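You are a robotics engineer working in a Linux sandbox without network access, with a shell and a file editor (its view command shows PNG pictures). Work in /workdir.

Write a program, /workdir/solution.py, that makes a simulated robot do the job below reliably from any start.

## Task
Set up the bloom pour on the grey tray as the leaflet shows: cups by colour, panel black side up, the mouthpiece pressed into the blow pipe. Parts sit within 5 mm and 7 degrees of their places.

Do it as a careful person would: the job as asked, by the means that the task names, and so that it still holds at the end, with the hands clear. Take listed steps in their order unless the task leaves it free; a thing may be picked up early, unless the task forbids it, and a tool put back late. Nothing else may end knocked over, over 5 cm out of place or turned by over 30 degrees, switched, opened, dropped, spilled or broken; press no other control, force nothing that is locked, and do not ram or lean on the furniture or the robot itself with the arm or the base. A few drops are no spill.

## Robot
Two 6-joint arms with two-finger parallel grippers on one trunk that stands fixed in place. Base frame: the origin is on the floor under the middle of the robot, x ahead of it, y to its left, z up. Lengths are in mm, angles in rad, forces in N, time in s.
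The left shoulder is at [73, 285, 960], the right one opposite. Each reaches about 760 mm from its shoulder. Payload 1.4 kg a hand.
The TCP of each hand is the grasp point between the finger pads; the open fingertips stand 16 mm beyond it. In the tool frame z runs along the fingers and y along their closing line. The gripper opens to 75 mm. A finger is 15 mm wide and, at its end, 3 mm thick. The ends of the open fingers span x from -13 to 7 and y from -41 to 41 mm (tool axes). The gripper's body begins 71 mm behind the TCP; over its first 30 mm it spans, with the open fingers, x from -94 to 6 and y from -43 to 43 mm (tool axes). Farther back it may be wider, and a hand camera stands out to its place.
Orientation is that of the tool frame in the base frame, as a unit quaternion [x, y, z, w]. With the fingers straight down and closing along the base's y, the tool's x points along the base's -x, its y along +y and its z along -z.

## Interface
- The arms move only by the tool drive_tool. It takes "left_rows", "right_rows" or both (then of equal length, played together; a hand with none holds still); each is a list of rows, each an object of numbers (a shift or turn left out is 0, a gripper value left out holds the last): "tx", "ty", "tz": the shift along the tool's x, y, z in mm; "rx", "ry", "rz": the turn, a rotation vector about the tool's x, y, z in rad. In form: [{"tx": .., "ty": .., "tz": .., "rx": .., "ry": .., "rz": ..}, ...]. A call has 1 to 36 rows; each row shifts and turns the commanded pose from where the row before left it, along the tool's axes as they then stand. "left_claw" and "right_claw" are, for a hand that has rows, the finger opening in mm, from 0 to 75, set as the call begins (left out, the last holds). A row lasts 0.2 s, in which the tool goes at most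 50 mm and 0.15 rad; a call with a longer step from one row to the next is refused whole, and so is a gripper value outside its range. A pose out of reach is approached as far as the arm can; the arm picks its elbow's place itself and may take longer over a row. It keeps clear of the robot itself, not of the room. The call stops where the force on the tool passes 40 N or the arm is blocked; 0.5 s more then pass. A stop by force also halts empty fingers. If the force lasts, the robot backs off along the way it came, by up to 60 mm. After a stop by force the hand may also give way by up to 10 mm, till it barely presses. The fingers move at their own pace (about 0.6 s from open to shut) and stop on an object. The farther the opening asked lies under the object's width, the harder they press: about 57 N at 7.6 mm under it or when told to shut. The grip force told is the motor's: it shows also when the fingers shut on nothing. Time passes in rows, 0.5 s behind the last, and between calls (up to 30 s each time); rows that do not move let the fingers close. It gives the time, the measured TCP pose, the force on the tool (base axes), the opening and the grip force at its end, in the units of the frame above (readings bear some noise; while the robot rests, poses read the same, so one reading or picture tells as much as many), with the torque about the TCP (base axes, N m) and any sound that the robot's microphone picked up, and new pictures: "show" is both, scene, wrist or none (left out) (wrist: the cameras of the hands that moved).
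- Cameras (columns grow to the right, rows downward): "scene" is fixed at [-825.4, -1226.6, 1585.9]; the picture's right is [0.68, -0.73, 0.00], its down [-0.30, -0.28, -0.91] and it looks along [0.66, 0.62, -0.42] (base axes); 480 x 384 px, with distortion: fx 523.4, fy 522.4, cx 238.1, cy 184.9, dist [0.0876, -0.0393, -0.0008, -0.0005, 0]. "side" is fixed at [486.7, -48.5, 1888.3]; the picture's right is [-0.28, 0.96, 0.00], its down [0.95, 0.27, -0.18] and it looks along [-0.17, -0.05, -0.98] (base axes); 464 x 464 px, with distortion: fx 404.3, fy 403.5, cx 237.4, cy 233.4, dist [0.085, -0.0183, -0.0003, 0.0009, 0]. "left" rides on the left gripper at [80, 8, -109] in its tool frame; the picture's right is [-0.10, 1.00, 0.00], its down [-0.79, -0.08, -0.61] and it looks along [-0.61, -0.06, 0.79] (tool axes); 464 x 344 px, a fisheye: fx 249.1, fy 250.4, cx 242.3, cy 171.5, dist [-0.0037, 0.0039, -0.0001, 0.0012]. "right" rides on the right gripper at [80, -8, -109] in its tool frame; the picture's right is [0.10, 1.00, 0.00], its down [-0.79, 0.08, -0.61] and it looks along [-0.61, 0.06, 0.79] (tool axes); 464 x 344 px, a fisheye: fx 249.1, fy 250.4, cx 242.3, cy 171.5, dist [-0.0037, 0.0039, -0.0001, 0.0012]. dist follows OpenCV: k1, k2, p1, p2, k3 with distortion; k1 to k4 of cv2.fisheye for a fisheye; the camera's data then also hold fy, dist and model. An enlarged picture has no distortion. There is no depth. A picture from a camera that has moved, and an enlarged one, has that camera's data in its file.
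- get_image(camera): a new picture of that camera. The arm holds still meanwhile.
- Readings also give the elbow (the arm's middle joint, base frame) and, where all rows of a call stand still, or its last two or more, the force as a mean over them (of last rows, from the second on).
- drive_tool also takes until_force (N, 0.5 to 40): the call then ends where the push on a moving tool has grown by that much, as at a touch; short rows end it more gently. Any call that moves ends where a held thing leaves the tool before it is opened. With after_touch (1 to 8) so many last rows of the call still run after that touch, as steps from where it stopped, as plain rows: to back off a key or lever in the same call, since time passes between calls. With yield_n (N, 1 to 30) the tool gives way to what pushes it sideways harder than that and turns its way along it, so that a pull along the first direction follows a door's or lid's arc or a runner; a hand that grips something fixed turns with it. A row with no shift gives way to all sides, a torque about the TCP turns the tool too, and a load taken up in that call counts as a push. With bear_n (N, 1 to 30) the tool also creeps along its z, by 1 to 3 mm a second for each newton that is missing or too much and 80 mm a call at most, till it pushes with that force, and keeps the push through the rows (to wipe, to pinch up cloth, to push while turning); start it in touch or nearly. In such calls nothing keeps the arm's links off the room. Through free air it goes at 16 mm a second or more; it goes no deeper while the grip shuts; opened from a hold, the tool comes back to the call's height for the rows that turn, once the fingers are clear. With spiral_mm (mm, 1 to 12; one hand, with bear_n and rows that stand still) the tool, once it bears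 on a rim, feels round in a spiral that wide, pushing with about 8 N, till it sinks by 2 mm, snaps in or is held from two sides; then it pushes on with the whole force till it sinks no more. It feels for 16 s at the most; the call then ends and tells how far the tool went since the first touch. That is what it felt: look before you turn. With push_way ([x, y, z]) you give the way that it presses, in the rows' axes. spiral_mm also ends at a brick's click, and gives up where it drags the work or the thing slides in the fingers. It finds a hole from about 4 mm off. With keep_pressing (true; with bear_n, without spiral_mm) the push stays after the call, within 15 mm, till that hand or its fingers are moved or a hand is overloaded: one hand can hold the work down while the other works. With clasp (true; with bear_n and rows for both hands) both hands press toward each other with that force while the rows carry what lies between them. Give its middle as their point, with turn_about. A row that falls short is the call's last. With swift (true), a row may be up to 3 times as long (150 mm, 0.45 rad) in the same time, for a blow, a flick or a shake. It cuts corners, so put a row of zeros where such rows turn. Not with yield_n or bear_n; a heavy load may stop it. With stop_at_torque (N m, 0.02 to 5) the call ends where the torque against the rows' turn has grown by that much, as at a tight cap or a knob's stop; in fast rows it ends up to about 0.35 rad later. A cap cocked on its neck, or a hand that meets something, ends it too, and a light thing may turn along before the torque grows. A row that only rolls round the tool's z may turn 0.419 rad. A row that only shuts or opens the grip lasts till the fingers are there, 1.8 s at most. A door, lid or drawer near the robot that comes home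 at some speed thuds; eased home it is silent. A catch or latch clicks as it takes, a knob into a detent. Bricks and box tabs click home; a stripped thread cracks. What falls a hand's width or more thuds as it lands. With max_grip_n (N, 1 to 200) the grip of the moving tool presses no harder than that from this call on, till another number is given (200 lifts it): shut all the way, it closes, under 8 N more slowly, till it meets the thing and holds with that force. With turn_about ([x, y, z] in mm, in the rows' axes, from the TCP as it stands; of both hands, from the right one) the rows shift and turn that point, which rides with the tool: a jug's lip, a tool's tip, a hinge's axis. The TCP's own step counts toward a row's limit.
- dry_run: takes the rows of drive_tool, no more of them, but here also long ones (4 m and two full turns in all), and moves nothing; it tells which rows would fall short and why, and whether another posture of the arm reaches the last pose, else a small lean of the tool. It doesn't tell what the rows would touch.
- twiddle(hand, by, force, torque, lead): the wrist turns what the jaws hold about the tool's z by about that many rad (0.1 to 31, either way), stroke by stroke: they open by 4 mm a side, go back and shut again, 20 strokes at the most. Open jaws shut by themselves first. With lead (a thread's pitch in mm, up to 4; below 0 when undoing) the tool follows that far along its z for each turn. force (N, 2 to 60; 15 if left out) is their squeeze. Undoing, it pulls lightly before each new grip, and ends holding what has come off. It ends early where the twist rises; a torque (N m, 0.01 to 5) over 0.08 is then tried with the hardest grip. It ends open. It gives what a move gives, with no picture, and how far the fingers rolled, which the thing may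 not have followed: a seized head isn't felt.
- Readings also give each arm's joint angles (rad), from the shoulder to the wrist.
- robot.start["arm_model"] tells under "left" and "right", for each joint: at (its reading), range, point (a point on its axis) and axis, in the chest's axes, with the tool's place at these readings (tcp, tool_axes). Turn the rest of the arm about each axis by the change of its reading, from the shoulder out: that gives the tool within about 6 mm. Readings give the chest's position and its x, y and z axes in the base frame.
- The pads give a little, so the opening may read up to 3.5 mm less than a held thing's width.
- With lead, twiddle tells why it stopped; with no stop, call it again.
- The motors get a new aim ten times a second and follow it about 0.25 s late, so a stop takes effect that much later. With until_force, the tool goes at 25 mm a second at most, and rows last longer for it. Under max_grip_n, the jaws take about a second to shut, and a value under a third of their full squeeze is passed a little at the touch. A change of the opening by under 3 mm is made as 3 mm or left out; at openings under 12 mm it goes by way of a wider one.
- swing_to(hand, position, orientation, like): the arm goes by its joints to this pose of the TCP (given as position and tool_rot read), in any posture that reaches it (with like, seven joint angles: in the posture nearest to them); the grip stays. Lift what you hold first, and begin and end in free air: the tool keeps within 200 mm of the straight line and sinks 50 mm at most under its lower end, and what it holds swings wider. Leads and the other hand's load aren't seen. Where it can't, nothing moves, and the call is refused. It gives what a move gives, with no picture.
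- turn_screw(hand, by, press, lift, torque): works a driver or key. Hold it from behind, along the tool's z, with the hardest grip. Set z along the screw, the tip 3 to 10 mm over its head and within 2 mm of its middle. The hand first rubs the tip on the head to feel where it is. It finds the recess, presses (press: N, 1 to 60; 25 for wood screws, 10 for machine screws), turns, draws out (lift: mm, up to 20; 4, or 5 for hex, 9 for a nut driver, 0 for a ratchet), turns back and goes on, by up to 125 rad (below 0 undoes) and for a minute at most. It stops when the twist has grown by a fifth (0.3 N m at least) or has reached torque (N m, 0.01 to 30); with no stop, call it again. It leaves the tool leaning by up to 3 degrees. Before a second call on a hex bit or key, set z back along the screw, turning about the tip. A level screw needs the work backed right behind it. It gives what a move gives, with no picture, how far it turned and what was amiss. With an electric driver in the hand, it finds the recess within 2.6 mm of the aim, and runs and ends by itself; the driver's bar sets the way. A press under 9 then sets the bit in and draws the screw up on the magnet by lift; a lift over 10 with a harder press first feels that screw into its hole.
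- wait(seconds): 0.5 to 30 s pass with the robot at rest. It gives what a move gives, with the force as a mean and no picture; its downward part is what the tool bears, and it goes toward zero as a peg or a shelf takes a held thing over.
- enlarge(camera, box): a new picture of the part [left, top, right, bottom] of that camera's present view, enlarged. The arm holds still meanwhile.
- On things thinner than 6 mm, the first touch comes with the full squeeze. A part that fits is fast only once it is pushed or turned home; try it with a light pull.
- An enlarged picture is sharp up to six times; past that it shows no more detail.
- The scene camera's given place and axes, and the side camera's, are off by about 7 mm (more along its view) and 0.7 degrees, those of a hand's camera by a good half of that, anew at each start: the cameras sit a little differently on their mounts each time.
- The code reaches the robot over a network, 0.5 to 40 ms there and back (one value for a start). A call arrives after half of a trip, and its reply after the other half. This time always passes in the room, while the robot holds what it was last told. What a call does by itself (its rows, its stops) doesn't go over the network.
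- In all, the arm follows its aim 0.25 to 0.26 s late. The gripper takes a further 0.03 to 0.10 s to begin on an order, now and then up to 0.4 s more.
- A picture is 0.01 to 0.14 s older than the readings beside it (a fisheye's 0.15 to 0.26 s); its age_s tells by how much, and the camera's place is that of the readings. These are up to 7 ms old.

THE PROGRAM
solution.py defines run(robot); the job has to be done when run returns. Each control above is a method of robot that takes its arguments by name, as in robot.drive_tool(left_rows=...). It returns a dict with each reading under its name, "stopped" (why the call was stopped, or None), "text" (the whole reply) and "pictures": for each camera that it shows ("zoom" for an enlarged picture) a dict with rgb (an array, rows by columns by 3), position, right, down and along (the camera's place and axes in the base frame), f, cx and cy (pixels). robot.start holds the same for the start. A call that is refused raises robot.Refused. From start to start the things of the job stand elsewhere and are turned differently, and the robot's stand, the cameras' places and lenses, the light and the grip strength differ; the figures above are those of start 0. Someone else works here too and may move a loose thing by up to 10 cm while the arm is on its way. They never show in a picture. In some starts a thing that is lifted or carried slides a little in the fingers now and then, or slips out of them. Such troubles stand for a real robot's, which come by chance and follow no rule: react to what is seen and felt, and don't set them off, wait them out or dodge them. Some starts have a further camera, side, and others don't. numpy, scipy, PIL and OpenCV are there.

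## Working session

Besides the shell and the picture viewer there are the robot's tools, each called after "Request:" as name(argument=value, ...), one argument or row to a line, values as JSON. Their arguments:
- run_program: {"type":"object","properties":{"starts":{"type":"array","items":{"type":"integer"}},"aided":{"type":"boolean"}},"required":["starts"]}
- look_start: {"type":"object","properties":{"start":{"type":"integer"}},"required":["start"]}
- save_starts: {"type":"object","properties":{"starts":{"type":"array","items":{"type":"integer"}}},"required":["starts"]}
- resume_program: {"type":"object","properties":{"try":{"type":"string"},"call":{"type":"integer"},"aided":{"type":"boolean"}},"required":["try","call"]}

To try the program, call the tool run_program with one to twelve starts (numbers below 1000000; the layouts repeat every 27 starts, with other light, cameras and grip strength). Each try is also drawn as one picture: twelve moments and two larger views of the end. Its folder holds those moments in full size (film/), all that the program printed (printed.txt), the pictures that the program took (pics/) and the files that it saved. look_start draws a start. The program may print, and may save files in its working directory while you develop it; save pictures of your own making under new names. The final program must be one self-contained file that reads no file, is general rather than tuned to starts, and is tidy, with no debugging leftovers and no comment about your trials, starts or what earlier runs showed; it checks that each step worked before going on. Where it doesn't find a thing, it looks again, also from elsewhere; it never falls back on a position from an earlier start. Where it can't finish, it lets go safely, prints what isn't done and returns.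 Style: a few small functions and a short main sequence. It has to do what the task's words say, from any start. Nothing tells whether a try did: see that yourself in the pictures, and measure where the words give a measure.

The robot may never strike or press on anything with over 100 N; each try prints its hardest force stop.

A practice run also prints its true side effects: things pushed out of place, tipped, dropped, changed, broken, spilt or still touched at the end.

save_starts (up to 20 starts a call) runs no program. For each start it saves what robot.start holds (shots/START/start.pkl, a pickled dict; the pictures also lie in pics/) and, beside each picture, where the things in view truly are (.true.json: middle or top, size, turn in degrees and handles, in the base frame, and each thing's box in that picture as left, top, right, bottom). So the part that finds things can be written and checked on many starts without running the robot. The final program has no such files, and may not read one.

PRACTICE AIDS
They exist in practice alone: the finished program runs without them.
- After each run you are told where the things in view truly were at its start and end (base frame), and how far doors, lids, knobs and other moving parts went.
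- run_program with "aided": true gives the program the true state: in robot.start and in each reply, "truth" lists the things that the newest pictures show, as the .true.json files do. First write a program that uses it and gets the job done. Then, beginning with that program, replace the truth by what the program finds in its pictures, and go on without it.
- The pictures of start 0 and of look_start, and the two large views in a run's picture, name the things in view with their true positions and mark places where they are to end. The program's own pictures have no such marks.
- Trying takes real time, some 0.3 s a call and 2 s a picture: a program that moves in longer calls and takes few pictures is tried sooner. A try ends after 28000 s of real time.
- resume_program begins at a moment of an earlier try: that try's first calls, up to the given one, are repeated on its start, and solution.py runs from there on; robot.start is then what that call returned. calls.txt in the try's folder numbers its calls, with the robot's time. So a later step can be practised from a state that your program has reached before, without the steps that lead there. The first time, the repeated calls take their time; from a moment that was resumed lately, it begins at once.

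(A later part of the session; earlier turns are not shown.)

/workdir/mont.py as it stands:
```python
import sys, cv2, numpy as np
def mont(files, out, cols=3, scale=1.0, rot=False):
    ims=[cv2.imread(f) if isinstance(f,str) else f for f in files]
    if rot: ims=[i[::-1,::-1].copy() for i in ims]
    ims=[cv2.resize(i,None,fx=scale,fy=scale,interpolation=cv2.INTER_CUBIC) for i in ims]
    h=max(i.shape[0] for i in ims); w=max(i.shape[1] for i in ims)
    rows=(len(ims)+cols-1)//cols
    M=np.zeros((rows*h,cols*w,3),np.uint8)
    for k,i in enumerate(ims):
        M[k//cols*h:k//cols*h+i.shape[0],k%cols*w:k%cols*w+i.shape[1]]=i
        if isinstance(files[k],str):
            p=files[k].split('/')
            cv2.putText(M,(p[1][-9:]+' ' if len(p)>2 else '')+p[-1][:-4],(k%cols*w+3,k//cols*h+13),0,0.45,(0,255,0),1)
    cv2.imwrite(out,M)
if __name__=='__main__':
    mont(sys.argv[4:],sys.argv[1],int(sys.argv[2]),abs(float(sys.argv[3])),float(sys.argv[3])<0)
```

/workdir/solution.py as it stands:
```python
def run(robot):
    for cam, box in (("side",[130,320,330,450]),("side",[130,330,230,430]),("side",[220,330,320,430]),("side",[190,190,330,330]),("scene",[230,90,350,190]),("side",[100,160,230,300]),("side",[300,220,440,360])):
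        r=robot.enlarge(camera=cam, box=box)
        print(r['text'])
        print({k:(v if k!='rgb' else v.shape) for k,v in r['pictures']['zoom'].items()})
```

```bash
cd /workdir; python3 - <<'E'
import json,glob,pickle
for s in list(range(20)):
    d=pickle.load(open(f'shots/{s}/start.pkl','rb'))
    T={}
    for f in glob.glob(f'shots/{s}/pics/*.true.json'):
        for t in json.load(open(f))['things']:
            T[(t['name'],tuple(t['centre']))]=t
    print('==',s,list(d['pictures']),d['left_position'],d['right_position'],d['chest position'])
    print('; '.join(f"{k[0].replace('lidded ','').replace(' paint cup','').replace('mixing ','')} {[int(x) for x in k[1]]} {int(t['yaw'])}"+(f" {t['size']}" if s<2 or 'cup' not in k[0] and 'stick' not in k[0] and 'pot' not in k[0] else '') for k,t in sorted(T.items())))
E
python3 mont.py v/a.png 4 1 $(for s in 1 2 3 4 5 6 7 8 9 10 11 12; do echo shots/$s/pics/000_scene.png; done)
```

```text
== 0 ['scene', 'right', 'left', 'side'] [273.0, 15.7, 946.1] [236.9, -594.1, 945.6] [0.0, 0.1, 960.0]
activator bottle [326, -403, 771] -24 [28.0, 28.0, 84.0]; black [292, -308, 754] -90 [50.0, 50.0, 50.0]; pink [217, -308, 754] -90 [50.0, 50.0, 50.0]; purple [292, -228, 754] -90 [50.0, 50.0, 50.0]; white [220, -404, 754] -76 [50.0, 50.0, 50.0]; yellow [217, -228, 754] -90 [50.0, 50.0, 50.0]; stick [483, -359, 794] 0 [18.0, 2.0, 130.0]; stick [483, -318, 794] 0 [18.0, 2.0, 130.0]; stick [483, -277, 794] 0 [18.0, 2.0, 130.0]; stick [483, -236, 794] 0 [18.0, 2.0, 130.0]; stick [483, -195, 794] 0 [18.0, 2.0, 130.0]; primed oval panel [267, 302, 787] -90 [220.0, 150.0, 6.0]; short blow pipe [377, -395, 802] 180 [23.0, 23.0, 146.0]; stand pot [387, -300, 759] -80 [95.0, 95.0, 61.0]; stand pot [442, 362, 759] 180 [95.0, 95.0, 61.0]; stand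 pot [472, 236, 759] -101 [95.0, 95.0, 61.0]
== 1 ['scene', 'right', 'left', 'side'] [293.7, 161.7, 988.8] [267.6, -462.6, 977.4] [0.0, -0.2, 959.9]
activator bottle [487, -63, 771] 91 [28.0, 28.0, 84.0]; black [392, -158, 754] -90 [50.0, 50.0, 50.0]; pink [317, -158, 754] -90 [50.0, 50.0, 50.0]; purple [392, -78, 754] -90 [50.0, 50.0, 50.0]; white [317, -238, 754] -90 [50.0, 50.0, 50.0]; yellow [317, -78, 754] -90 [50.0, 50.0, 50.0]; stick [583, -209, 794] 0 [18.0, 2.0, 130.0]; stick [583, -168, 794] 0 [18.0, 2.0, 130.0]; stick [583, -127, 794] 0 [18.0, 2.0, 130.0]; stick [583, -86, 794] 0 [18.0, 2.0, 130.0]; stick [583, -45, 794] 0 [18.0, 2.0, 130.0]; primed oval panel [367, 452, 787] -90 [220.0, 150.0, 6.0]; short blow pipe [477, -245, 802] 180 [23.0, 23.0, 146.0]; stand pot [487, -150, 759] -80 [95.0, 95.0, 61.0]; stand pot [542, 387, 759] -130 [95.0, 95.0, 61.0]; stand pot [567, 525, 759] 175 [95.0, 95.0, 61.0]
== 2 ['scene', 'right', 'left', 'side'] [324.7, 65.1, 947.1] [222.0, -501.9, 1015.6] [-0.1, 0.1, 960.0]
activator bottle [322, -367, 771] -68 [28.0, 28.0, 84.0]; black [292, -258, 754] -90; pink [195, -246, 754] -167; purple [292, -178, 754] -90; white [217, -338, 754] -90; yellow [217, -178, 754] -90; stick [483, -309, 794] 0; stick [483, -268, 794] 0; stick [483, -227, 794] 0; stick [483, -186, 794] 0; stick [483, -145, 794] 0; primed oval panel [267, 352, 787] -90 [220.0, 150.0, 6.0]; short blow pipe [377, -345, 802] 180 [23.0, 23.0, 146.0]; stand pot [387, -250, 759] -80; stand pot [442, 287, 759] -130; stand pot [442, 412, 759] 180
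== 3 ['scene', 'right', 'left', 'side'] [266.0, 51.6, 946.5] [323.3, -310.1, 990.0] [0.1, 0.1, 960.1]
activator bottle [339, -405, 771] 118 [28.0, 28.0, 84.0]; black [342, -308, 754] -90; pink [267, -308, 754] -90; purple [342, -228, 754] -90; white [272, -411, 754] -5; yellow [267, -228, 754] -90; stick [533, -359, 794] 0; stick [533, -318, 794] 0; stick [533, -277, 794] 0; stick [533, -236, 794] 0; stick [533, -195, 794] 0; primed oval panel [317, 302, 787] -90 [220.0, 150.0, 6.0]; short blow pipe [427, -395, 802] 180 [23.0, 23.0, 146.0]; stand pot [437, -300, 759] -80; stand pot [492, 237, 759] -130; stand pot [492, 362, 759] 180
== 4 ['scene', 'right', 'left', 'side'] [304.3, 140.5, 989.9] [296.5, -151.8, 1019.0] [-0.3, 0.0, 960.0]
activator bottle [521, -65, 771] 91 [28.0, 28.0, 84.0]; black [392, -158, 754] -90; pink [317, -158, 754] -90; purple [392, -78, 754] -90; white [295, -242, 754] 81; yellow [317, -78, 754] -90; stick [583, -209, 794] 0; stick [583, -168, 794] 0; stick [583, -127, 794] 0; stick [583, -86, 794] 0; stick [583, -45, 794] 0; primed oval panel [367, 452, 787] -90 [220.0, 150.0, 6.0]; short blow pipe [477, -245, 802] 180 [23.0, 23.0, 146.0]; stand pot [487, -150, 759] -80; stand pot [542, 387, 759] -130; stand pot [542, 512, 759] 180
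== 5 ['scene', 'right', 'left', 'side'] [269.7, 48.1, 946.0] [265.8, -291.6, 1003.8] [0.0, 0.1, 960.0]
activator bottle [291, -404, 771] -168 [28.0, 28.0, 84.0]; black [292, -308, 754] -90; pink [217, -308, 754] -90; purple [292, -228, 754] -90; white [213, -409, 754] -137; yellow [217, -228, 754] -90; stick [483, -359, 794] 0; stick [483, -318, 794] 0; stick [483, -277, 794] 0; stick [483, -236, 794] 0; stick [483, -195, 794] 0; primed oval panel [267, 302, 787] -90 [220.0, 150.0, 6.0]; short blow pipe [377, -395, 802] -180 [23.0, 23.0, 146.0]; stand pot [387, -300, 759] -80; stand pot [427, 244, 759] 14; stand pot [442, 362, 759] 180
== 6 ['scene', 'right', 'left', 'side'] [321.5, 81.8, 946.0] [250.3, -478.8, 972.5] [0.0, -0.1, 960.1]
activator bottle [422, -288, 771] 22 [28.0, 28.0, 84.0]; black [392, -208, 754] -90; pink [305, -200, 754] -17; purple [392, -128, 754] -90; white [293, -272, 754] 92; yellow [317, -128, 754] -90; stick [583, -259, 794] 0; stick [583, -218, 794] 0; stick [583, -177, 794] 0; stick [583, -136, 794] 0; stick [583, -95, 794] 0; primed oval panel [367, 402, 787] -90 [220.0, 150.0, 6.0]; short blow pipe [477, -295, 802] 180 [23.0, 23.0, 146.0]; stand pot [485, -179, 759] -11; stand pot [522, 477, 759] 73; stand pot [542, 337, 759] -130
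== 7 ['scene', 'right', 'left', 'side'] [270.1, 45.2, 946.3] [309.1, -244.8, 996.4] [-0.0, -0.1, 960.0]
activator bottle [330, -358, 771] 100 [28.0, 28.0, 84.0]; black [342, -258, 754] -90; pink [267, -258, 754] -90; purple [342, -178, 754] -90; white [241, -326, 754] 93; yellow [267, -178, 754] -90; stick [533, -309, 794] 0; stick [533, -268, 794] 0; stick [533, -227, 794] 0; stick [533, -186, 794] 0; stick [533, -145, 794] 0; primed oval panel [317, 352, 787] -90 [220.0, 150.0, 6.0]; short blow pipe [427, -345, 802] 180 [23.0, 23.0, 146.0]; stand pot [437, -250, 759] -80; stand pot [492, 287, 759] -130; stand pot [492, 412, 759] 180
== 8 ['scene', 'right', 'left', 'side'] [261.2, 74.6, 1008.6] [249.6, -480.7, 989.5] [-0.1, 0.2, 960.3]
activator bottle [392, -288, 771] -90 [28.0, 28.0, 84.0]; black [392, -208, 754] -90; pink [317, -208, 754] -90; purple [392, -128, 754] -90; white [317, -288, 754] -90; yellow [317, -128, 754] -90; stick [583, -259, 794] 0; stick [583, -218, 794] 0; stick [583, -177, 794] 0; stick [583, -136, 794] 0; stick [583, -95, 794] 0; primed oval panel [367, 402, 787] -90 [220.0, 150.0, 6.0]; short blow pipe [477, -295, 802] 180 [23.0, 23.0, 146.0]; stand pot [487, -200, 759] -80; stand pot [542, 337, 759] -130; stand pot [542, 462, 759] 180
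== 9 ['scene', 'right', 'left', 'side'] [271.1, 31.9, 945.6] [229.5, -497.4, 989.7] [-0.1, -0.0, 959.8]
activator bottle [334, -327, 771] -96 [28.0, 28.0, 84.0]; black [342, -258, 754] -90; pink [267, -258, 754] -90; purple [342, -178, 754] -90; white [267, -338, 754] -90; yellow [267, -178, 754] -90; stick [533, -309, 794] 0; stick [533, -268, 794] 0; stick [533, -227, 794] 0; stick [533, -186, 794] 0; stick [533, -145, 794] 0; primed oval panel [317, 352, 787] -90 [220.0, 150.0, 6.0]; short blow pipe [427, -345, 802] 180 [23.0, 23.0, 146.0]; stand pot [437, -250, 759] -80; stand pot [492, 412, 759] 180; stand pot [541, 294, 759] -89
== 10 ['scene', 'right', 'left', 'side'] [267.4, 40.4, 946.8] [197.5, -514.5, 965.6] [0.1, 0.0, 959.9]
activator bottle [396, -213, 771] -8 [28.0, 28.0, 84.0]; black [292, -308, 754] -90; pink [217, -308, 754] -90; purple [292, -228, 754] -90; white [217, -388, 754] -90; yellow [217, -228, 754] -90; stick [483, -359, 794] 0; stick [483, -318, 794] 0; stick [483, -277, 794] 0; stick [483, -236, 794] 0; stick [483, -195, 794] 0; primed oval panel [267, 302, 787] -90 [220.0, 150.0, 6.0]; short blow pipe [377, -395, 802] 180 [23.0, 23.0, 146.0]; stand pot [387, -300, 759] -80; stand pot [427, 377, 759] 15; stand pot [457, 247, 759] -106
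== 11 ['scene', 'right', 'left', 'side'] [273.0, 0.5, 946.5] [195.6, -512.4, 958.4] [-0.2, -0.0, 960.1]
activator bottle [292, -388, 771] -90 [28.0, 28.0, 84.0]; black [292, -308, 754] -90; pink [217, -308, 754] -90; purple [292, -228, 754] -90; white [217, -388, 754] -90; yellow [227, -210, 754] 174; stick [483, -359, 794] 0; stick [483, -318, 794] 0; stick [483, -277, 794] 0; stick [483, -236, 794] 0; stick [483, -195, 794] 0; primed oval panel [267, 302, 787] -90 [220.0, 150.0, 6.0]; short blow pipe [377, -395, 802] 180 [23.0, 23.0, 146.0]; stand pot [387, -300, 759] -80; stand pot [422, 237, 759] -158; stand pot [442, 362, 759] 180
== 12 ['scene', 'right', 'left', 'side'] [271.7, 26.7, 946.8] [205.1, -519.5, 992.6] [0.1, -0.1, 960.0]
activator bottle [294, -411, 771] -117 [28.0, 28.0, 84.0]; black [292, -308, 754] -90; pink [217, -308, 754] -90; purple [292, -228, 754] -90; white [217, -388, 754] -90; yellow [215, -210, 754] 173; stick [483, -359, 794] 0; stick [483, -318, 794] 0; stick [483, -277, 794] 0; stick [483, -236, 794] 0; stick [483, -195, 794] 0; primed oval panel [267, 302, 787] -90 [220.0, 150.0, 6.0]; short blow pipe [377, -395, 802] 180 [23.0, 23.0, 146.0]; stand pot [387, -300, 759] -80; stand pot [416, 375, 759] 84; stand pot [484, 242, 759] -105
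== 13 ['scene', 'right', 'left', 'side'] [272.1, 32.2, 946.1] [342.4, -285.2, 968.6] [-0.2, -0.1, 959.8]
activator bottle [292, -338, 771] -90 [28.0, 28.0, 84.0]; black [292, -258, 754] -90; pink [217, -258, 754] -90; purple [292, -178, 754] -90; white [217, -338, 754] -90; yellow [217, -178, 754] -90; stick [483, -309, 794] 0; stick [483, -268, 794] 0; stick [483, -227, 794] 0; stick [483, -186, 794] 0; stick [483, -145, 794] 0; primed oval panel [267, 352, 787] -90 [220.0, 150.0, 6.0]; short blow pipe [377, -345, 802] 180 [23.0, 23.0, 146.0]; stand pot [387, -250, 759] -80; stand pot [442, 287, 759] -130; stand pot [442, 412, 759] 180
== 14 ['scene', 'right', 'left', 'side'] [359.4, 160.2, 945.1] [266.7, -461.1, 974.2] [-0.1, -0.1, 960.0]
activator bottle [421, -260, 771] -168 [28.0, 28.0, 84.0]; black [392, -158, 754] -90; pink [317, -158, 754] -90; purple [392, -78, 754] -90; white [307, -250, 754] 138; yellow [317, -78, 754] -90; stick [583, -209, 794] 0; stick [583, -168, 794] 0; stick [583, -127, 794] 0; stick [583, -86, 794] 0; stick [583, -45, 794] 0; primed oval panel [367, 452, 787] -90 [220.0, 150.0, 6.0]; short blow pipe [477, -245, 802] 180 [23.0, 23.0, 146.0]; stand pot [487, -150, 759] -80; stand pot [542, 387, 759] -130; stand pot [542, 512, 759] 180
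== 15 ['scene', 'right', 'left', 'side'] [271.3, 32.8, 945.6] [321.4, -326.3, 1021.0] [0.1, 0.2, 959.9]
activator bottle [364, -386, 771] 24 [28.0, 28.0, 84.0]; black [342, -308, 754] -90; pink [255, -299, 754] 110; purple [342, -228, 754] -90; white [267, -388, 754] -90; yellow [249, -220, 754] 67; stick [533, -359, 794] 0; stick [533, -318, 794] 0; stick [533, -277, 794] 0; stick [533, -236, 794] 0; stick [533, -195, 794] 0; primed oval panel [317, 302, 787] -90 [220.0, 150.0, 6.0]; short blow pipe [427, -395, 802] 180 [23.0, 23.0, 146.0]; stand pot [437, -300, 759] -80; stand pot [492, 237, 759] -130; stand pot [492, 362, 759] 180
== 16 ['scene', 'right', 'left', 'side'] [364.7, 144.8, 945.4] [302.3, -139.9, 999.1] [-0.0, -0.0, 960.1]
activator bottle [412, -307, 771] -45 [28.0, 28.0, 84.0]; black [392, -208, 754] -90; pink [317, -208, 754] -90; purple [392, -128, 754] -90; white [313, -279, 754] 81; yellow [317, -128, 754] -90; stick [583, -259, 794] 0; stick [583, -218, 794] 0; stick [583, -177, 794] 0; stick [583, -136, 794] 0; stick [583, -95, 794] 0; primed oval panel [367, 402, 787] -90 [220.0, 150.0, 6.0]; short blow pipe [477, -295, 802] 180 [23.0, 23.0, 146.0]; stand pot [487, -200, 759] -80; stand pot [542, 337, 759] -130; stand pot [542, 462, 759] 180
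== 17 ['scene', 'right', 'left', 'side'] [324.5, 86.0, 944.5] [228.5, -499.2, 1014.1] [0.0, 0.2, 960.0]
activator bottle [377, -366, 771] 77 [28.0, 28.0, 84.0]; black [342, -258, 754] -90; pink [267, -258, 754] -90; purple [342, -178, 754] -90; white [267, -338, 754] -90; yellow [267, -178, 754] -90; stick [533, -309, 794] 0; stick [533, -268, 794] 0; stick [533, -227, 794] 0; stick [533, -186, 794] 0; stick [533, -145, 794] 0; primed oval panel [317, 352, 787] -90 [220.0, 150.0, 6.0]; short blow pipe [427, -345, 802] 180 [23.0, 23.0, 146.0]; stand pot [437, -250, 759] -80; stand pot [492, 287, 759] -130; stand pot [492, 412, 759] 180
== 18 ['scene', 'right', 'left', 'side'] [272.1, 18.2, 946.4] [309.4, -243.6, 1014.6] [-0.0, 0.0, 960.0]
activator bottle [292, -388, 771] -90 [28.0, 28.0, 84.0]; black [292, -308, 754] -90; pink [217, -308, 754] -90; purple [292, -228, 754] -90; white [217, -388, 754] -90; yellow [211, -219, 754] 116; stick [483, -359, 794] 0; stick [483, -318, 794] 0; stick [483, -277, 794] 0; stick [483, -236, 794] 0; stick [483, -195, 794] 0; primed oval panel [267, 302, 787] -90 [220.0, 150.0, 6.0]; short blow pipe [377, -395, 802] 180 [23.0, 23.0, 146.0]; stand pot [387, -300, 759] -80; stand pot [442, 237, 759] -130; stand pot [442, 362, 759] 180
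== 19 ['scene', 'right', 'left', 'side'] [323.3, 71.3, 946.5] [313.6, -237.8, 988.8] [0.0, 0.1, 960.0]
activator bottle [292, -338, 771] -90 [28.0, 28.0, 84.0]; black [292, -258, 754] -90; pink [217, -258, 754] -90; purple [292, -178, 754] -90; white [217, -338, 754] -90; yellow [217, -178, 754] -90; stick [483, -309, 794] 0; stick [483, -268, 794] 0; stick [483, -227, 794] 0; stick [483, -186, 794] 0; stick [483, -145, 794] 0; primed oval panel [267, 352, 787] -90 [220.0, 150.0, 6.0]; short blow pipe [377, -345, 802] 180 [23.0, 23.0, 146.0]; stand pot [387, -250, 759] -80; stand pot [442, 287, 759] -130; stand pot [486, 426, 759] -74
```

View /workdir/v/a.png

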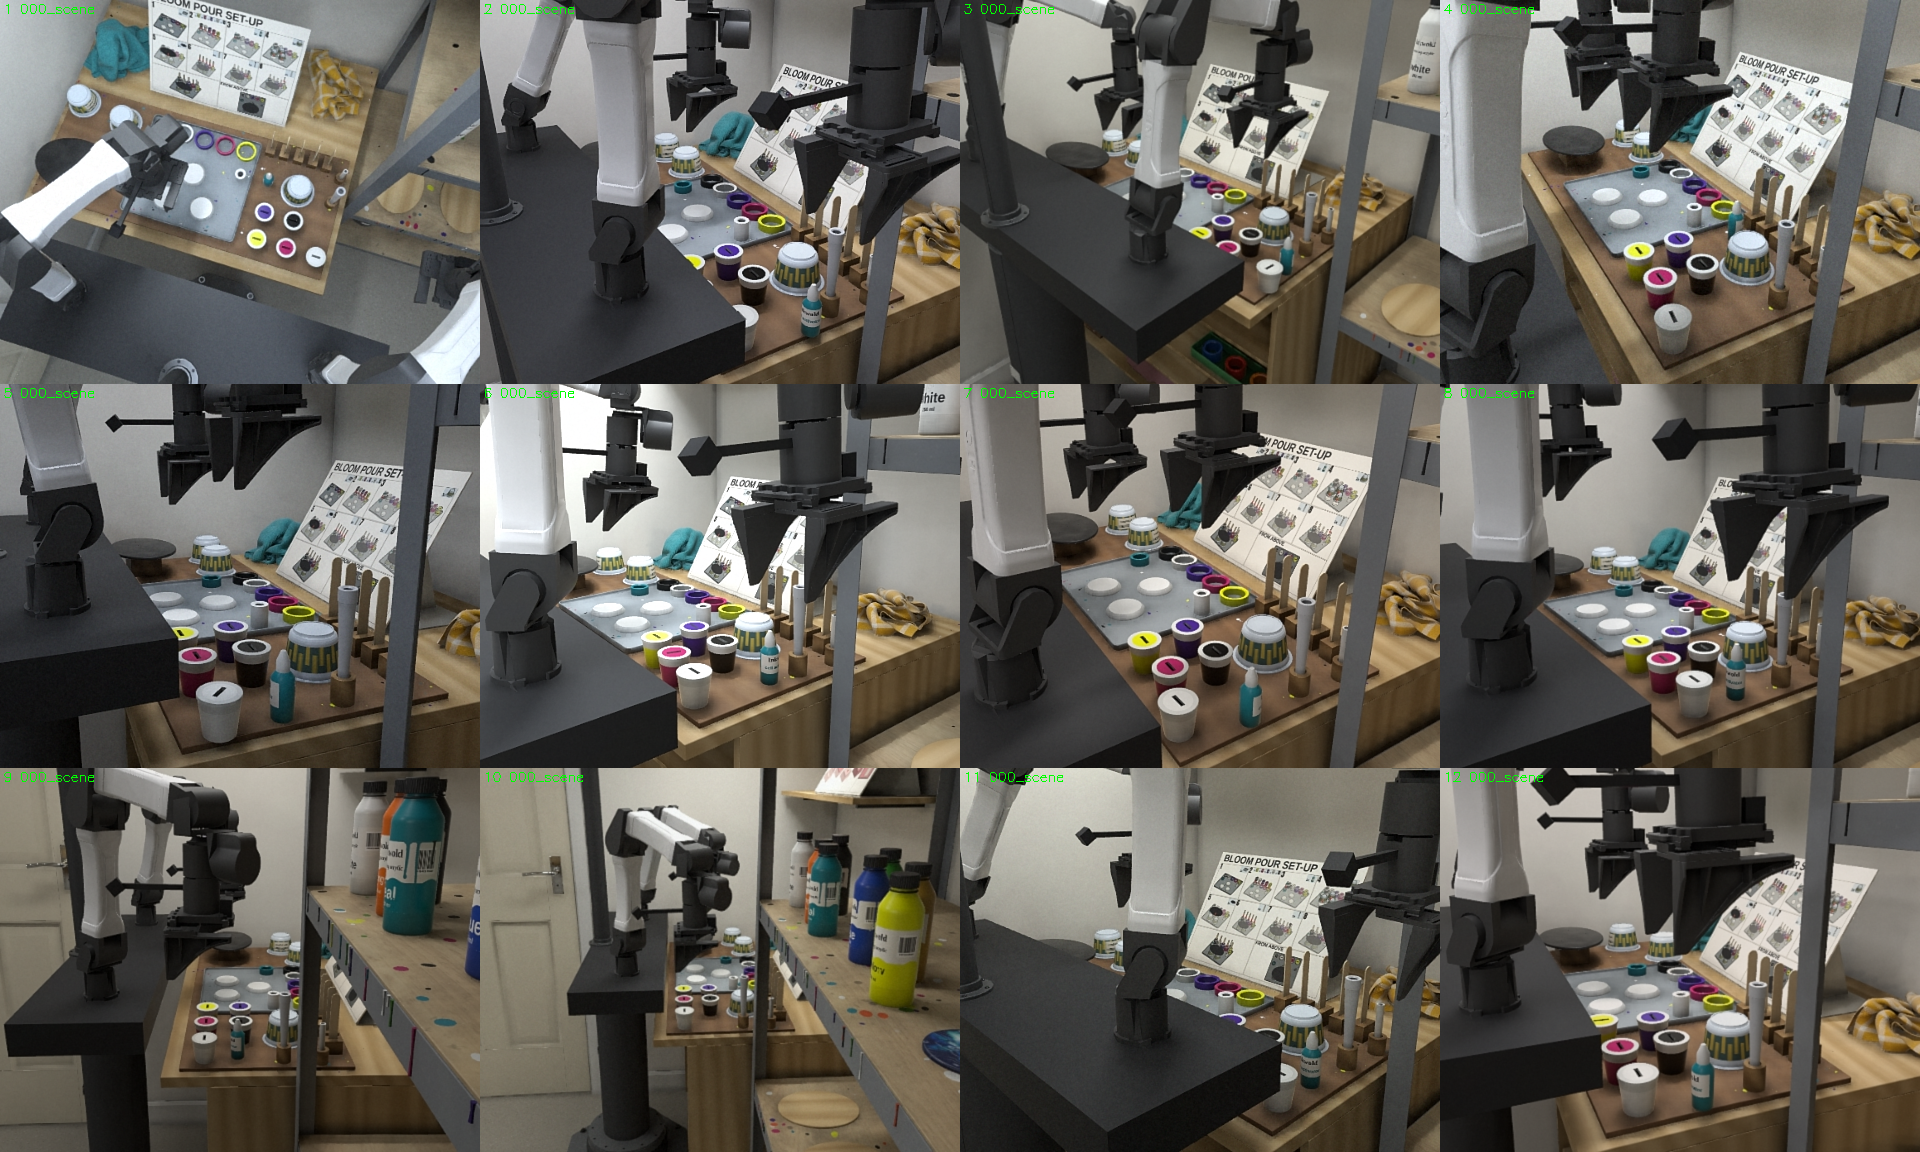

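```bash
cd /workdir; python3 - <<'E'
import json,glob,pickle,numpy as np
for s in list(range(20))+list(range(27,47)):
    d=pickle.load(open(f'shots/{s}/start.pkl','rb'))
    P=d['pictures']
    print(s,[ (c,P[c]['rgb'].shape[:2],P[c]['f'],P[c].get('model'),np.round(P[c]['position']).astype(int).tolist() if c in('scene','side') else (P[c]['cx'],P[c]['cy'])) for c in P if c!='right'])
E
python3 mont.py v/a.png 4 1 $(for s in 1 2 3 4 5 6 7 8 9 10 11 12; do echo shots/$s/pics/000_side.png; done)
```

```text
0 [('scene', (384, 480), 523.4, 'radial', [-825, -1227, 1586]), ('left', (344, 464), 249.1, 'fisheye', (242.3, 171.5)), ('side', (464, 464), 404.3, 'radial', [487, -48, 1888])]
1 [('scene', (384, 480), 428.2, 'radial', [157, -84, 1903]), ('left', (344, 464), 249.1, 'fisheye', (242.3, 171.5)), ('side', (464, 464), 601.6, 'radial', [280, -636, 1665])]
2 [('scene', (384, 480), 523.4, 'radial', [-102, -845, 1249]), ('left', (344, 464), 249.1, 'fisheye', (242.3, 171.5)), ('side', (464, 464), 448.0, 'radial', [89, 198, 1845])]
3 [('scene', (384, 480), 523.4, 'radial', [-438, -897, 1382]), ('left', (344, 464), 249.1, 'fisheye', (242.3, 171.5)), ('side', (464, 464), 600.8, 'radial', [130, -751, 1932])]
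4 [('scene', (384, 480), 458.3, 'radial', [80, -659, 1218]), ('left', (344, 464), 249.1, 'fisheye', (242.3, 171.5)), ('side', (464, 464), 619.9, 'radial', [-341, -993, 1883])]
5 [('scene', (384, 480), 523.4, 'radial', [52, -898, 1048]), ('left', (344, 464), 249.1, 'fisheye', (242.3, 171.5)), ('side', (464, 464), 619.9, 'radial', [-556, -1074, 1896])]
6 [('scene', (384, 480), 523.4, 'radial', [-81, -832, 1101]), ('left', (344, 464), 249.1, 'fisheye', (242.3, 171.5)), ('side', (464, 464), 619.9, 'radial', [-129, 64, 2160])]
7 [('scene', (384, 480), 500.2, 'radial', [6, -763, 1185]), ('left', (344, 464), 249.1, 'fisheye', (242.3, 171.5)), ('side', (464, 464), 619.9, 'radial', [-161, -768, 2281])]
8 [('scene', (384, 480), 523.4, 'radial', [-67, -837, 1111]), ('left', (344, 464), 249.1, 'fisheye', (242.3, 171.5)), ('side', (464, 464), 354.2, 'radial', [194, 112, 1881])]
9 [('scene', (384, 480), 523.4, 'radial', [314, -1290, 1259]), ('left', (344, 464), 249.1, 'fisheye', (242.3, 171.5)), ('side', (464, 464), 607.9, 'radial', [1, 276, 2158])]
10 [('scene', (384, 480), 523.4, 'radial', [205, -1687, 1373]), ('left', (344, 464), 249.1, 'fisheye', (242.3, 171.5)), ('side', (464, 464), 500.0, 'radial', [36, -530, 1705])]
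11 [('scene', (384, 480), 523.4, 'radial', [-281, -778, 1133]), ('left', (344, 464), 249.1, 'fisheye', (242.3, 171.5)), ('side', (464, 464), 447.5, 'radial', [122, 104, 1846])]
12 [('scene', (384, 480), 523.4, 'radial', [42, -951, 1094]), ('left', (344, 464), 249.1, 'fisheye', (242.3, 171.5)), ('side', (464, 464), 438.7, 'radial', [61, 243, 1802])]
13 [('scene', (384, 480), 523.4, 'radial', [1, -784, 1136]), ('left', (344, 464), 249.1, 'fisheye', (242.3, 171.5)), ('side', (464, 464), 436.2, 'radial', [42, 110, 1791])]
14 [('scene', (384, 480), 523.4, 'radial', [-247, -693, 1119]), ('left', (344, 464), 249.1, 'fisheye', (242.3, 171.5)), ('side', (464, 464), 619.9, 'radial', [0, -78, 2206])]
15 [('scene', (384, 480), 500.2, 'radial', [-132, -734, 1163]), ('left', (344, 464), 249.1, 'fisheye', (242.3, 171.5)), ('side', (464, 464), 619.9, 'radial', [-278, -1111, 1983])]
16 [('scene', (384, 480), 523.4, 'radial', [1, -704, 1097]), ('left', (344, 464), 249.1, 'fisheye', (242.3, 171.5)), ('side', (464, 464), 437.6, 'radial', [249, -492, 1603])]
17 [('scene', (384, 480), 523.4, 'radial', [-55, -852, 1215]), ('left', (344, 464), 249.1, 'fisheye', (242.3, 171.5)), ('side', (464, 464), 619.9, 'radial', [-844, -1289, 2299])]
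18 [('scene', (384, 480), 512.8, 'radial', [82, -874, 1060]), ('left', (344, 464), 249.1, 'fisheye', (242.3, 171.5)), ('side', (464, 464), 619.9, 'radial', [-312, -1028, 2072])]
19 [('scene', (384, 480), 523.4, 'radial', [56, -2080, 1350]), ('left', (344, 464), 249.1, 'fisheye', (242.3, 171.5)), ('side', (464, 464), 592.6, 'radial', [-110, 280, 2131])]
27 [('scene', (384, 480), 492.3, 'radial', [-115, -754, 1270]), ('left', (344, 464), 249.1, 'fisheye', (242.3, 171.5)), ('side', (464, 464), 426.2, 'radial', [27, 139, 1786])]
28 [('scene', (384, 480), 523.4, 'radial', [-28, -890, 1195]), ('left', (344, 464), 249.1, 'fisheye', (242.3, 171.5)), ('side', (464, 464), 619.9, 'radial', [-535, -1135, 1924])]
29 [('scene', (384, 480), 516.3, 'radial', [146, -853, 1093]), ('left', (344, 464), 249.1, 'fisheye', (242.3, 171.5)), ('side', (464, 464), 429.9, 'radial', [135, 171, 1816])]
30 [('scene', (384, 480), 523.4, 'radial', [-129, -730, 1245]), ('left', (344, 464), 249.1, 'fisheye', (242.3, 171.5)), ('side', (464, 464), 426.9, 'radial', [148, 57, 1816])]
31 [('scene', (384, 480), 523.4, 'radial', [13, -906, 1126]), ('left', (344, 464), 249.1, 'fisheye', (242.3, 171.5)), ('side', (464, 464), 358.3, 'radial', [120, 155, 1898])]
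32 [('scene', (384, 480), 465.8, 'radial', [-144, -751, 1262]), ('left', (344, 464), 249.1, 'fisheye', (242.3, 171.5)), ('side', (464, 464), 619.9, 'radial', [-595, -1122, 1802])]
33 [('scene', (384, 480), 523.4, 'radial', [-131, -804, 1100]), ('left', (344, 464), 249.1, 'fisheye', (242.3, 171.5)), ('side', (464, 464), 536.9, 'radial', [176, -516, 1731])]
34 [('scene', (384, 480), 523.4, 'radial', [-304, -674, 1216]), ('left', (344, 464), 249.1, 'fisheye', (242.3, 171.5)), ('side', (464, 464), 606.1, 'radial', [17, 151, 2188])]
35 [('scene', (384, 480), 523.4, 'radial', [-134, -769, 1202]), ('left', (344, 464), 249.1, 'fisheye', (242.3, 171.5)), ('side', (464, 464), 353.6, 'radial', [90, 188, 1841])]
36 [('scene', (384, 480), 492.9, 'radial', [18, -774, 1121]), ('left', (344, 464), 249.1, 'fisheye', (242.3, 171.5)), ('side', (464, 464), 619.9, 'radial', [-241, -962, 2096])]
37 [('scene', (384, 480), 523.4, 'radial', [-62, -909, 1122]), ('left', (344, 464), 249.1, 'fisheye', (242.3, 171.5)), ('side', (464, 464), 446.2, 'radial', [84, 57, 1856])]
38 [('scene', (384, 480), 523.4, 'radial', [-141, -1222, 1305]), ('left', (344, 464), 249.1, 'fisheye', (242.3, 171.5)), ('side', (464, 464), 499.6, 'radial', [101, -88, 1856])]
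39 [('scene', (384, 480), 523.4, 'radial', [-210, -825, 1135]), ('left', (344, 464), 249.1, 'fisheye', (242.3, 171.5)), ('side', (464, 464), 496.7, 'radial', [306, -598, 1701])]
40 [('scene', (384, 480), 523.4, 'radial', [-339, -958, 1326]), ('left', (344, 464), 249.1, 'fisheye', (242.3, 171.5)), ('side', (464, 464), 619.9, 'radial', [-590, -1312, 2342])]
41 [('scene', (384, 480), 523.4, 'radial', [190, -1604, 1454]), ('left', (344, 464), 249.1, 'fisheye', (242.3, 171.5)), ('side', (464, 464), 407.4, 'radial', [151, -526, 1701])]
42 [('scene', (384, 480), 523.4, 'radial', [-685, -1329, 1339]), ('left', (344, 464), 249.1, 'fisheye', (242.3, 171.5)), ('side', (464, 464), 619.9, 'radial', [95, -1084, 1662])]
43 [('scene', (384, 480), 523.4, 'radial', [-183, -713, 1192]), ('left', (344, 464), 249.1, 'fisheye', (242.3, 171.5)), ('side', (464, 464), 382.7, 'radial', [135, -80, 1856])]
44 [('scene', (384, 480), 523.4, 'radial', [-115, -930, 1106]), ('left', (344, 464), 249.1, 'fisheye', (242.3, 171.5)), ('side', (464, 464), 619.9, 'radial', [-934, -1323, 2276])]
45 [('scene', (384, 480), 443.9, 'radial', [-35, -763, 1288]), ('left', (344, 464), 249.1, 'fisheye', (242.3, 171.5)), ('side', (464, 464), 619.9, 'radial', [-561, -878, 2036])]
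46 [('scene', (384, 480), 523.4, 'radial', [-333, -1107, 1357]), ('left', (344, 464), 249.1, 'fisheye', (242.3, 171.5)), ('side', (464, 464), 461.5, 'radial', [44, 115, 1878])]
```

View /workdir/v/a.png

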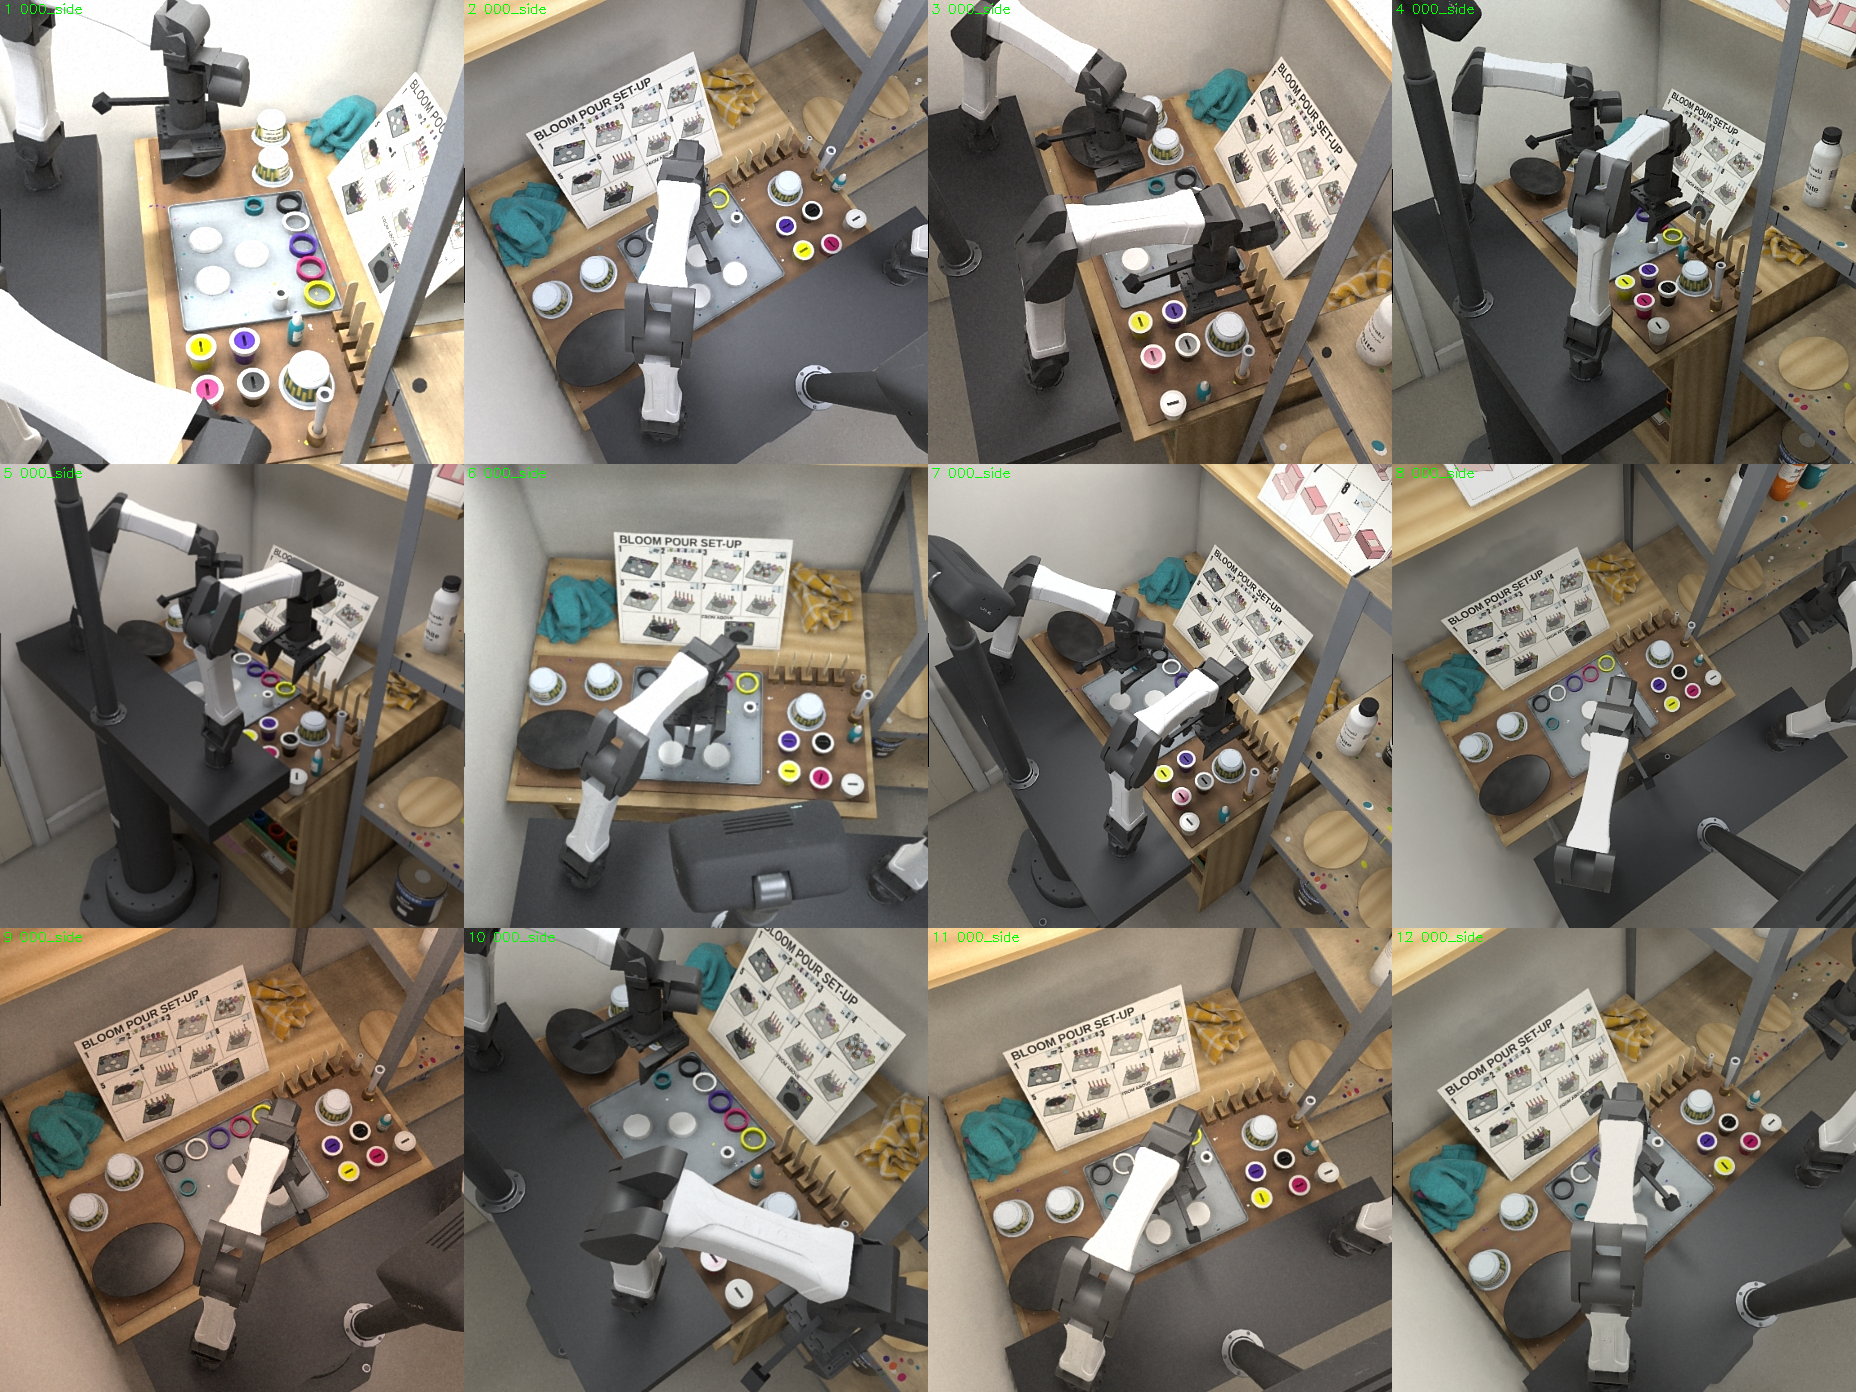

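```bash
cd /workdir; cat > exp_base.py <<'E'
import numpy as np, pickle, time
from scipy.spatial.transform import Rotation as Rot
np.set_printoptions(precision=2, suppress=True, linewidth=200)
DOWN=np.diag([-1.,1,-1])
def ori(yaw=0,pitch=0,roll=0):
    return Rot.from_euler('z',yaw,degrees=True).as_matrix()@Rot.from_euler('y',-pitch,degrees=True).as_matrix()@Rot.from_euler('x',roll,degrees=True).as_matrix()@DOWN
LOG=[]
class Arm:
    def __init__(s,robot,h):
        s.r,s.h=robot,h; s.last=robot.start
        s.cp,s.cR=s.pose()
    def pose(s):
        return np.array(s.last[s.h+'_position']),Rot.from_quat(s.last[s.h+'_tool_rot']).as_matrix()
    def rows(s,p,R,step=30,turn=0.1):
        w=Rot.from_matrix(s.cR.T@R).as_rotvec(); d=np.array(p,float)-s.cp
        n=int(max(1,np.ceil(np.linalg.norm(d)/step),np.ceil(np.linalg.norm(w)/turn)))
        out=[];Rk=s.cR
        for k in range(n):
            t=Rk.T@d/n
            out.append(dict(zip(('tx','ty','tz','rx','ry','rz'),map(float,[*t,*(w/n)]))))
            Rk=Rk@Rot.from_rotvec(w/n).as_matrix()
        return out
    def go(s,p,R=None,step=30,claw=None,**kw):
        R=s.cR if R is None else R
        rows=s.rows(p,R,step)
        if claw is not None: kw[s.h+'_claw']=claw
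        for k in range(0,len(rows),36):
            s.last=s.r.drive_tool(**{s.h+'_rows':rows[k:k+36]},**kw)
        s.cp,s.cR=np.array(p,float),R
        a,b=s.pose()
        print(s.h,'cmd',s.cp,'off',a-s.cp,'rot',np.degrees(Rot.from_matrix(b@R.T).as_rotvec()),'F',s.last[s.h+'_force'],s.last['stopped'])
        return s.last
    def shot(s,tag='',box=None):
        r=s.r.get_image(camera=s.h) if box is None else s.r.enlarge(camera=s.h,box=box)
        LOG.append(dict(tag=tag,hand=s.h,pic=list(r['pictures'].values())[0],read={k:v for k,v in s.last.items() if k not in('pictures',)},truth=r.get('truth')))
        return r
def save(): pickle.dump(LOG,open('log.pkl','wb'))
E
cat exp_base.py > solution.py; cat >> solution.py <<'E'
def run(robot):
    import os; print(os.getcwd(), os.listdir('.'))
    R=Arm(robot,'right'); L=Arm(robot,'left')
    L.go([300,300,1000],ori()); print(L.last['text'])
    R.go([220,-400,980],ori()); R.go([300,-250,960],ori())
    for k in range(3): R.go(R.cp)
    print(R.shot('a')['text'])
    R.go([330,-50,900],ori()); R.shot('b')
    for ax in range(3):
        for d in (1,1,1,1,1,1,1,1,-1,-1,-1,-1,-1,-1,-1,-1):
            R.go(R.cp+np.eye(3)[ax]*d*1.5)
    R.go([400,0,900],ori(0,0)); R.shot('c')
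    R.go([450,0,950],ori(0,20)); R.shot('leaf')
    for box in ([0,0,464,344],[120,20,360,200]): R.shot('z',box)
    R.go([330,-50,900],ori(90)); R.shot('d')
    R.go([330,-50,900],ori(0)); R.go([330,-50,900],ori(-90)); R.shot('e')
    save()
E
```

```text
(no output)
```

Request:
run_program(
  starts=[0],
)

```text
start 0: the program ran to its end; ended at 59 s after 68 calls; force stops 0; side effects: none; picture: runs/004_start0/film.png
truly, at the start (base frame, mm): stand pot middle [472.0, 236.0, 759.0], turned -101.0 degrees; stand pot middle [442.0, 362.0, 759.0], turned 180.0 degrees; primed oval panel middle [267.0, 302.0, 787.0], turned -90.0 degrees; mixing stick middle [483.0, -195.0, 794.0], turned 0.0 degrees; lidded black paint cup middle [292.0, -308.0, 754.0], turned -90.0 degrees; lidded white paint cup middle [220.0, -404.0, 754.0], turned -76.0 degrees; stand pot middle [387.0, -300.0, 759.0], turned -80.0 degrees; lidded pink paint cup middle [217.0, -308.0, 754.0], turned -90.0 degrees; mixing stick middle [483.0, -318.0, 794.0], turned 0.0 degrees; mixing stick middle [483.0, -236.0, 794.0], turned 0.0 degrees; lidded yellow paint cup middle [217.0, -228.0, 754.0], turned -90.0 degrees; mixing stick middle [483.0, -359.0, 794.0], turned 0.0 degrees; lidded purple paint cup middle [292.0, -228.0, 754.0], turned -90.0 degrees; activator bottle middle [326.0, -403.0, 771.0], turned -24.0 degrees; short blow pipe middle [377.0, -395.0, 802.0], turned 180.0 degrees; mixing stick middle [483.0, -277.0, 794.0], turned 0.0 degrees
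truly, at the end (base frame, mm): stand pot middle [472.0, 236.0, 759.0], turned -101.0 degrees; stand pot middle [442.0, 362.0, 759.0], turned 180.0 degrees; primed oval panel middle [267.0, 302.0, 787.0], turned -90.0 degrees; mixing stick middle [483.0, -195.0, 794.0], turned 0.0 degrees; lidded black paint cup middle [292.0, -308.0, 754.0], turned -90.0 degrees; lidded white paint cup middle [220.0, -404.0, 754.0], turned -76.0 degrees; stand pot middle [387.0, -300.0, 759.0], turned -80.0 degrees; lidded pink paint cup middle [217.0, -308.0, 754.0], turned -90.0 degrees; mixing stick middle [483.0, -318.0, 794.0], turned 0.0 degrees; mixing stick middle [483.0, -236.0, 794.0], turned 0.0 degrees; lidded yellow paint cup middle [217.0, -228.0, 754.0], turned -90.0 degrees; mixing stick middle [483.0, -359.0, 794.0], turned 0.0 degrees; lidded purple paint cup middle [292.0, -228.0, 754.0], turned -90.0 degrees; activator bottle middle [326.0, -403.0, 771.0], turned -24.0 degrees; short blow pipe middle [377.0, -395.0, 802.0], turned 180.0 degrees; mixing stick middle [483.0, -277.0, 794.0], turned 0.0 degrees
 900.] off [-0.4  2.1  0.2] rot [0.57 0.34 0.  ] F [0.8, 1.1, 0.1] None
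right cmd [330.  -45.5 900. ] off [-0.1  3.3  0.3] rot [0.57 0.34 0.  ] F [2.9, 1.6, 1.4] None
right cmd [330. -47. 900.] off [-0.7  3.7 -0.3] rot [0.46 0.57 0.  ] F [2.8, 3.0, 1.1] None
right cmd [330.  -48.5 900. ] off [-2.4  2.5 -2.9] rot [ 0.11  1.03 -0.23] F [4.2, 4.0, 0.8] None
right cmd [330. -50. 900.] off [-1.6  3.3 -2.7] rot [ 0.11  1.03 -0.34] F [3.1, 3.2, 1.2] None
right cmd [330.  -50.  901.5] off [-1.7  3.1 -4.1] rot [ 0.11  1.03 -0.34] F [3.6, 3.1, 0.5] None
right cmd [330. -50. 903.] off [-1.9  2.9 -5.4] rot [ 0.    1.15 -0.34] F [2.3, 2.0, 0.0] None
right cmd [330.  -50.  904.5] off [-2.   2.6 -7. ] rot [ 0.    1.15 -0.34] F [3.0, 2.1, -0.4] None
right cmd [330. -50. 906.] off [-2.4  2.3 -8.4] rot [-0.11  1.15 -0.34] F [0.6, 1.6, -1.2] None
right cmd [330.  -50.  907.5] off [-3.1  1.6 -9.2] rot [-0.23  1.38 -0.34] F [0.7, 1.5, -1.4] None
right cmd [330. -50. 909.] off [ -4.3   0.7 -10.8] rot [-0.46  1.6  -0.34] F [-0.7, -0.8, -2.7] None
right cmd [330.  -50.  910.5] off [ -5.    0.  -11.8] rot [-0.57  1.83 -0.23] F [-1.2, 0.7, -3.0] None
right cmd [330. -50. 912.] off [ -5.1  -0.3 -12. ] rot [-0.57  1.95 -0.23] F [-1.1, -0.2, -2.7] None
right cmd [330.  -50.  910.5] off [ -5.1  -0.3 -10.4] rot [-0.69  1.95 -0.23] F [0.0, 0.3, -1.6] None
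right cmd [330. -50. 909.] off [-4.9 -0.2 -8.9] rot [-0.57  1.83 -0.23] F [1.4, 1.3, -2.0] None
right cmd [330.  -50.  907.5] off [-4.7 -0.1 -7.4] rot [-0.57  1.83 -0.23] F [1.4, 1.8, -1.1] None
right cmd [330. -50. 906.] off [-4.5  0.3 -6.4] rot [-0.46  1.72 -0.34] F [1.0, 1.1, 0.0] None
right cmd [330.  -50.  904.5] off [-3.4  1.  -5. ] rot [-0.23  1.49 -0.34] F [2.6, 3.5, -0.5] None
right cmd [330. -50. 903.] off [-2.3  2.  -3.7] rot [-0.11  1.26 -0.34] F [3.5, 4.2, 0.3] None
right cmd [330.  -50.  901.5] off [-1.5  2.9 -2.7] rot [ 0.11  1.03 -0.34] F [4.2, 3.2, 1.1] None
right cmd [330. -50. 900.] off [-1.1  2.9 -1.9] rot [ 0.11  0.92 -0.34] F [3.6, 4.0, 1.2] None
right cmd [400.   0. 900.] off [5.7 9.5 3.9] rot [ 2.75 -2.41 -0.23] F [-5.3, -2.9, -1.7] None
right cmd [450.   0. 950.] off [-2.  -0.2 -9.1] rot [-0.15  1.94 -0.49] F [7.8, 7.0, 3.2] None
right cmd [330. -50. 900.] off [ 1.  -1.1 -6. ] rot [-1.3   0.65 -2.19] F [4.7, 4.8, -0.6] None
right cmd [330. -50. 900.] off [ 0.7 -0.8 -4.2] rot [-0.92  0.46  2.52] F [3.7, 3.7, 1.3] None
right cmd [330. -50. 900.] off [ 0.4 -1.7 -5.7] rot [-0.89  0.73 10.39] F [4.8, 3.2, -0.1] None
```

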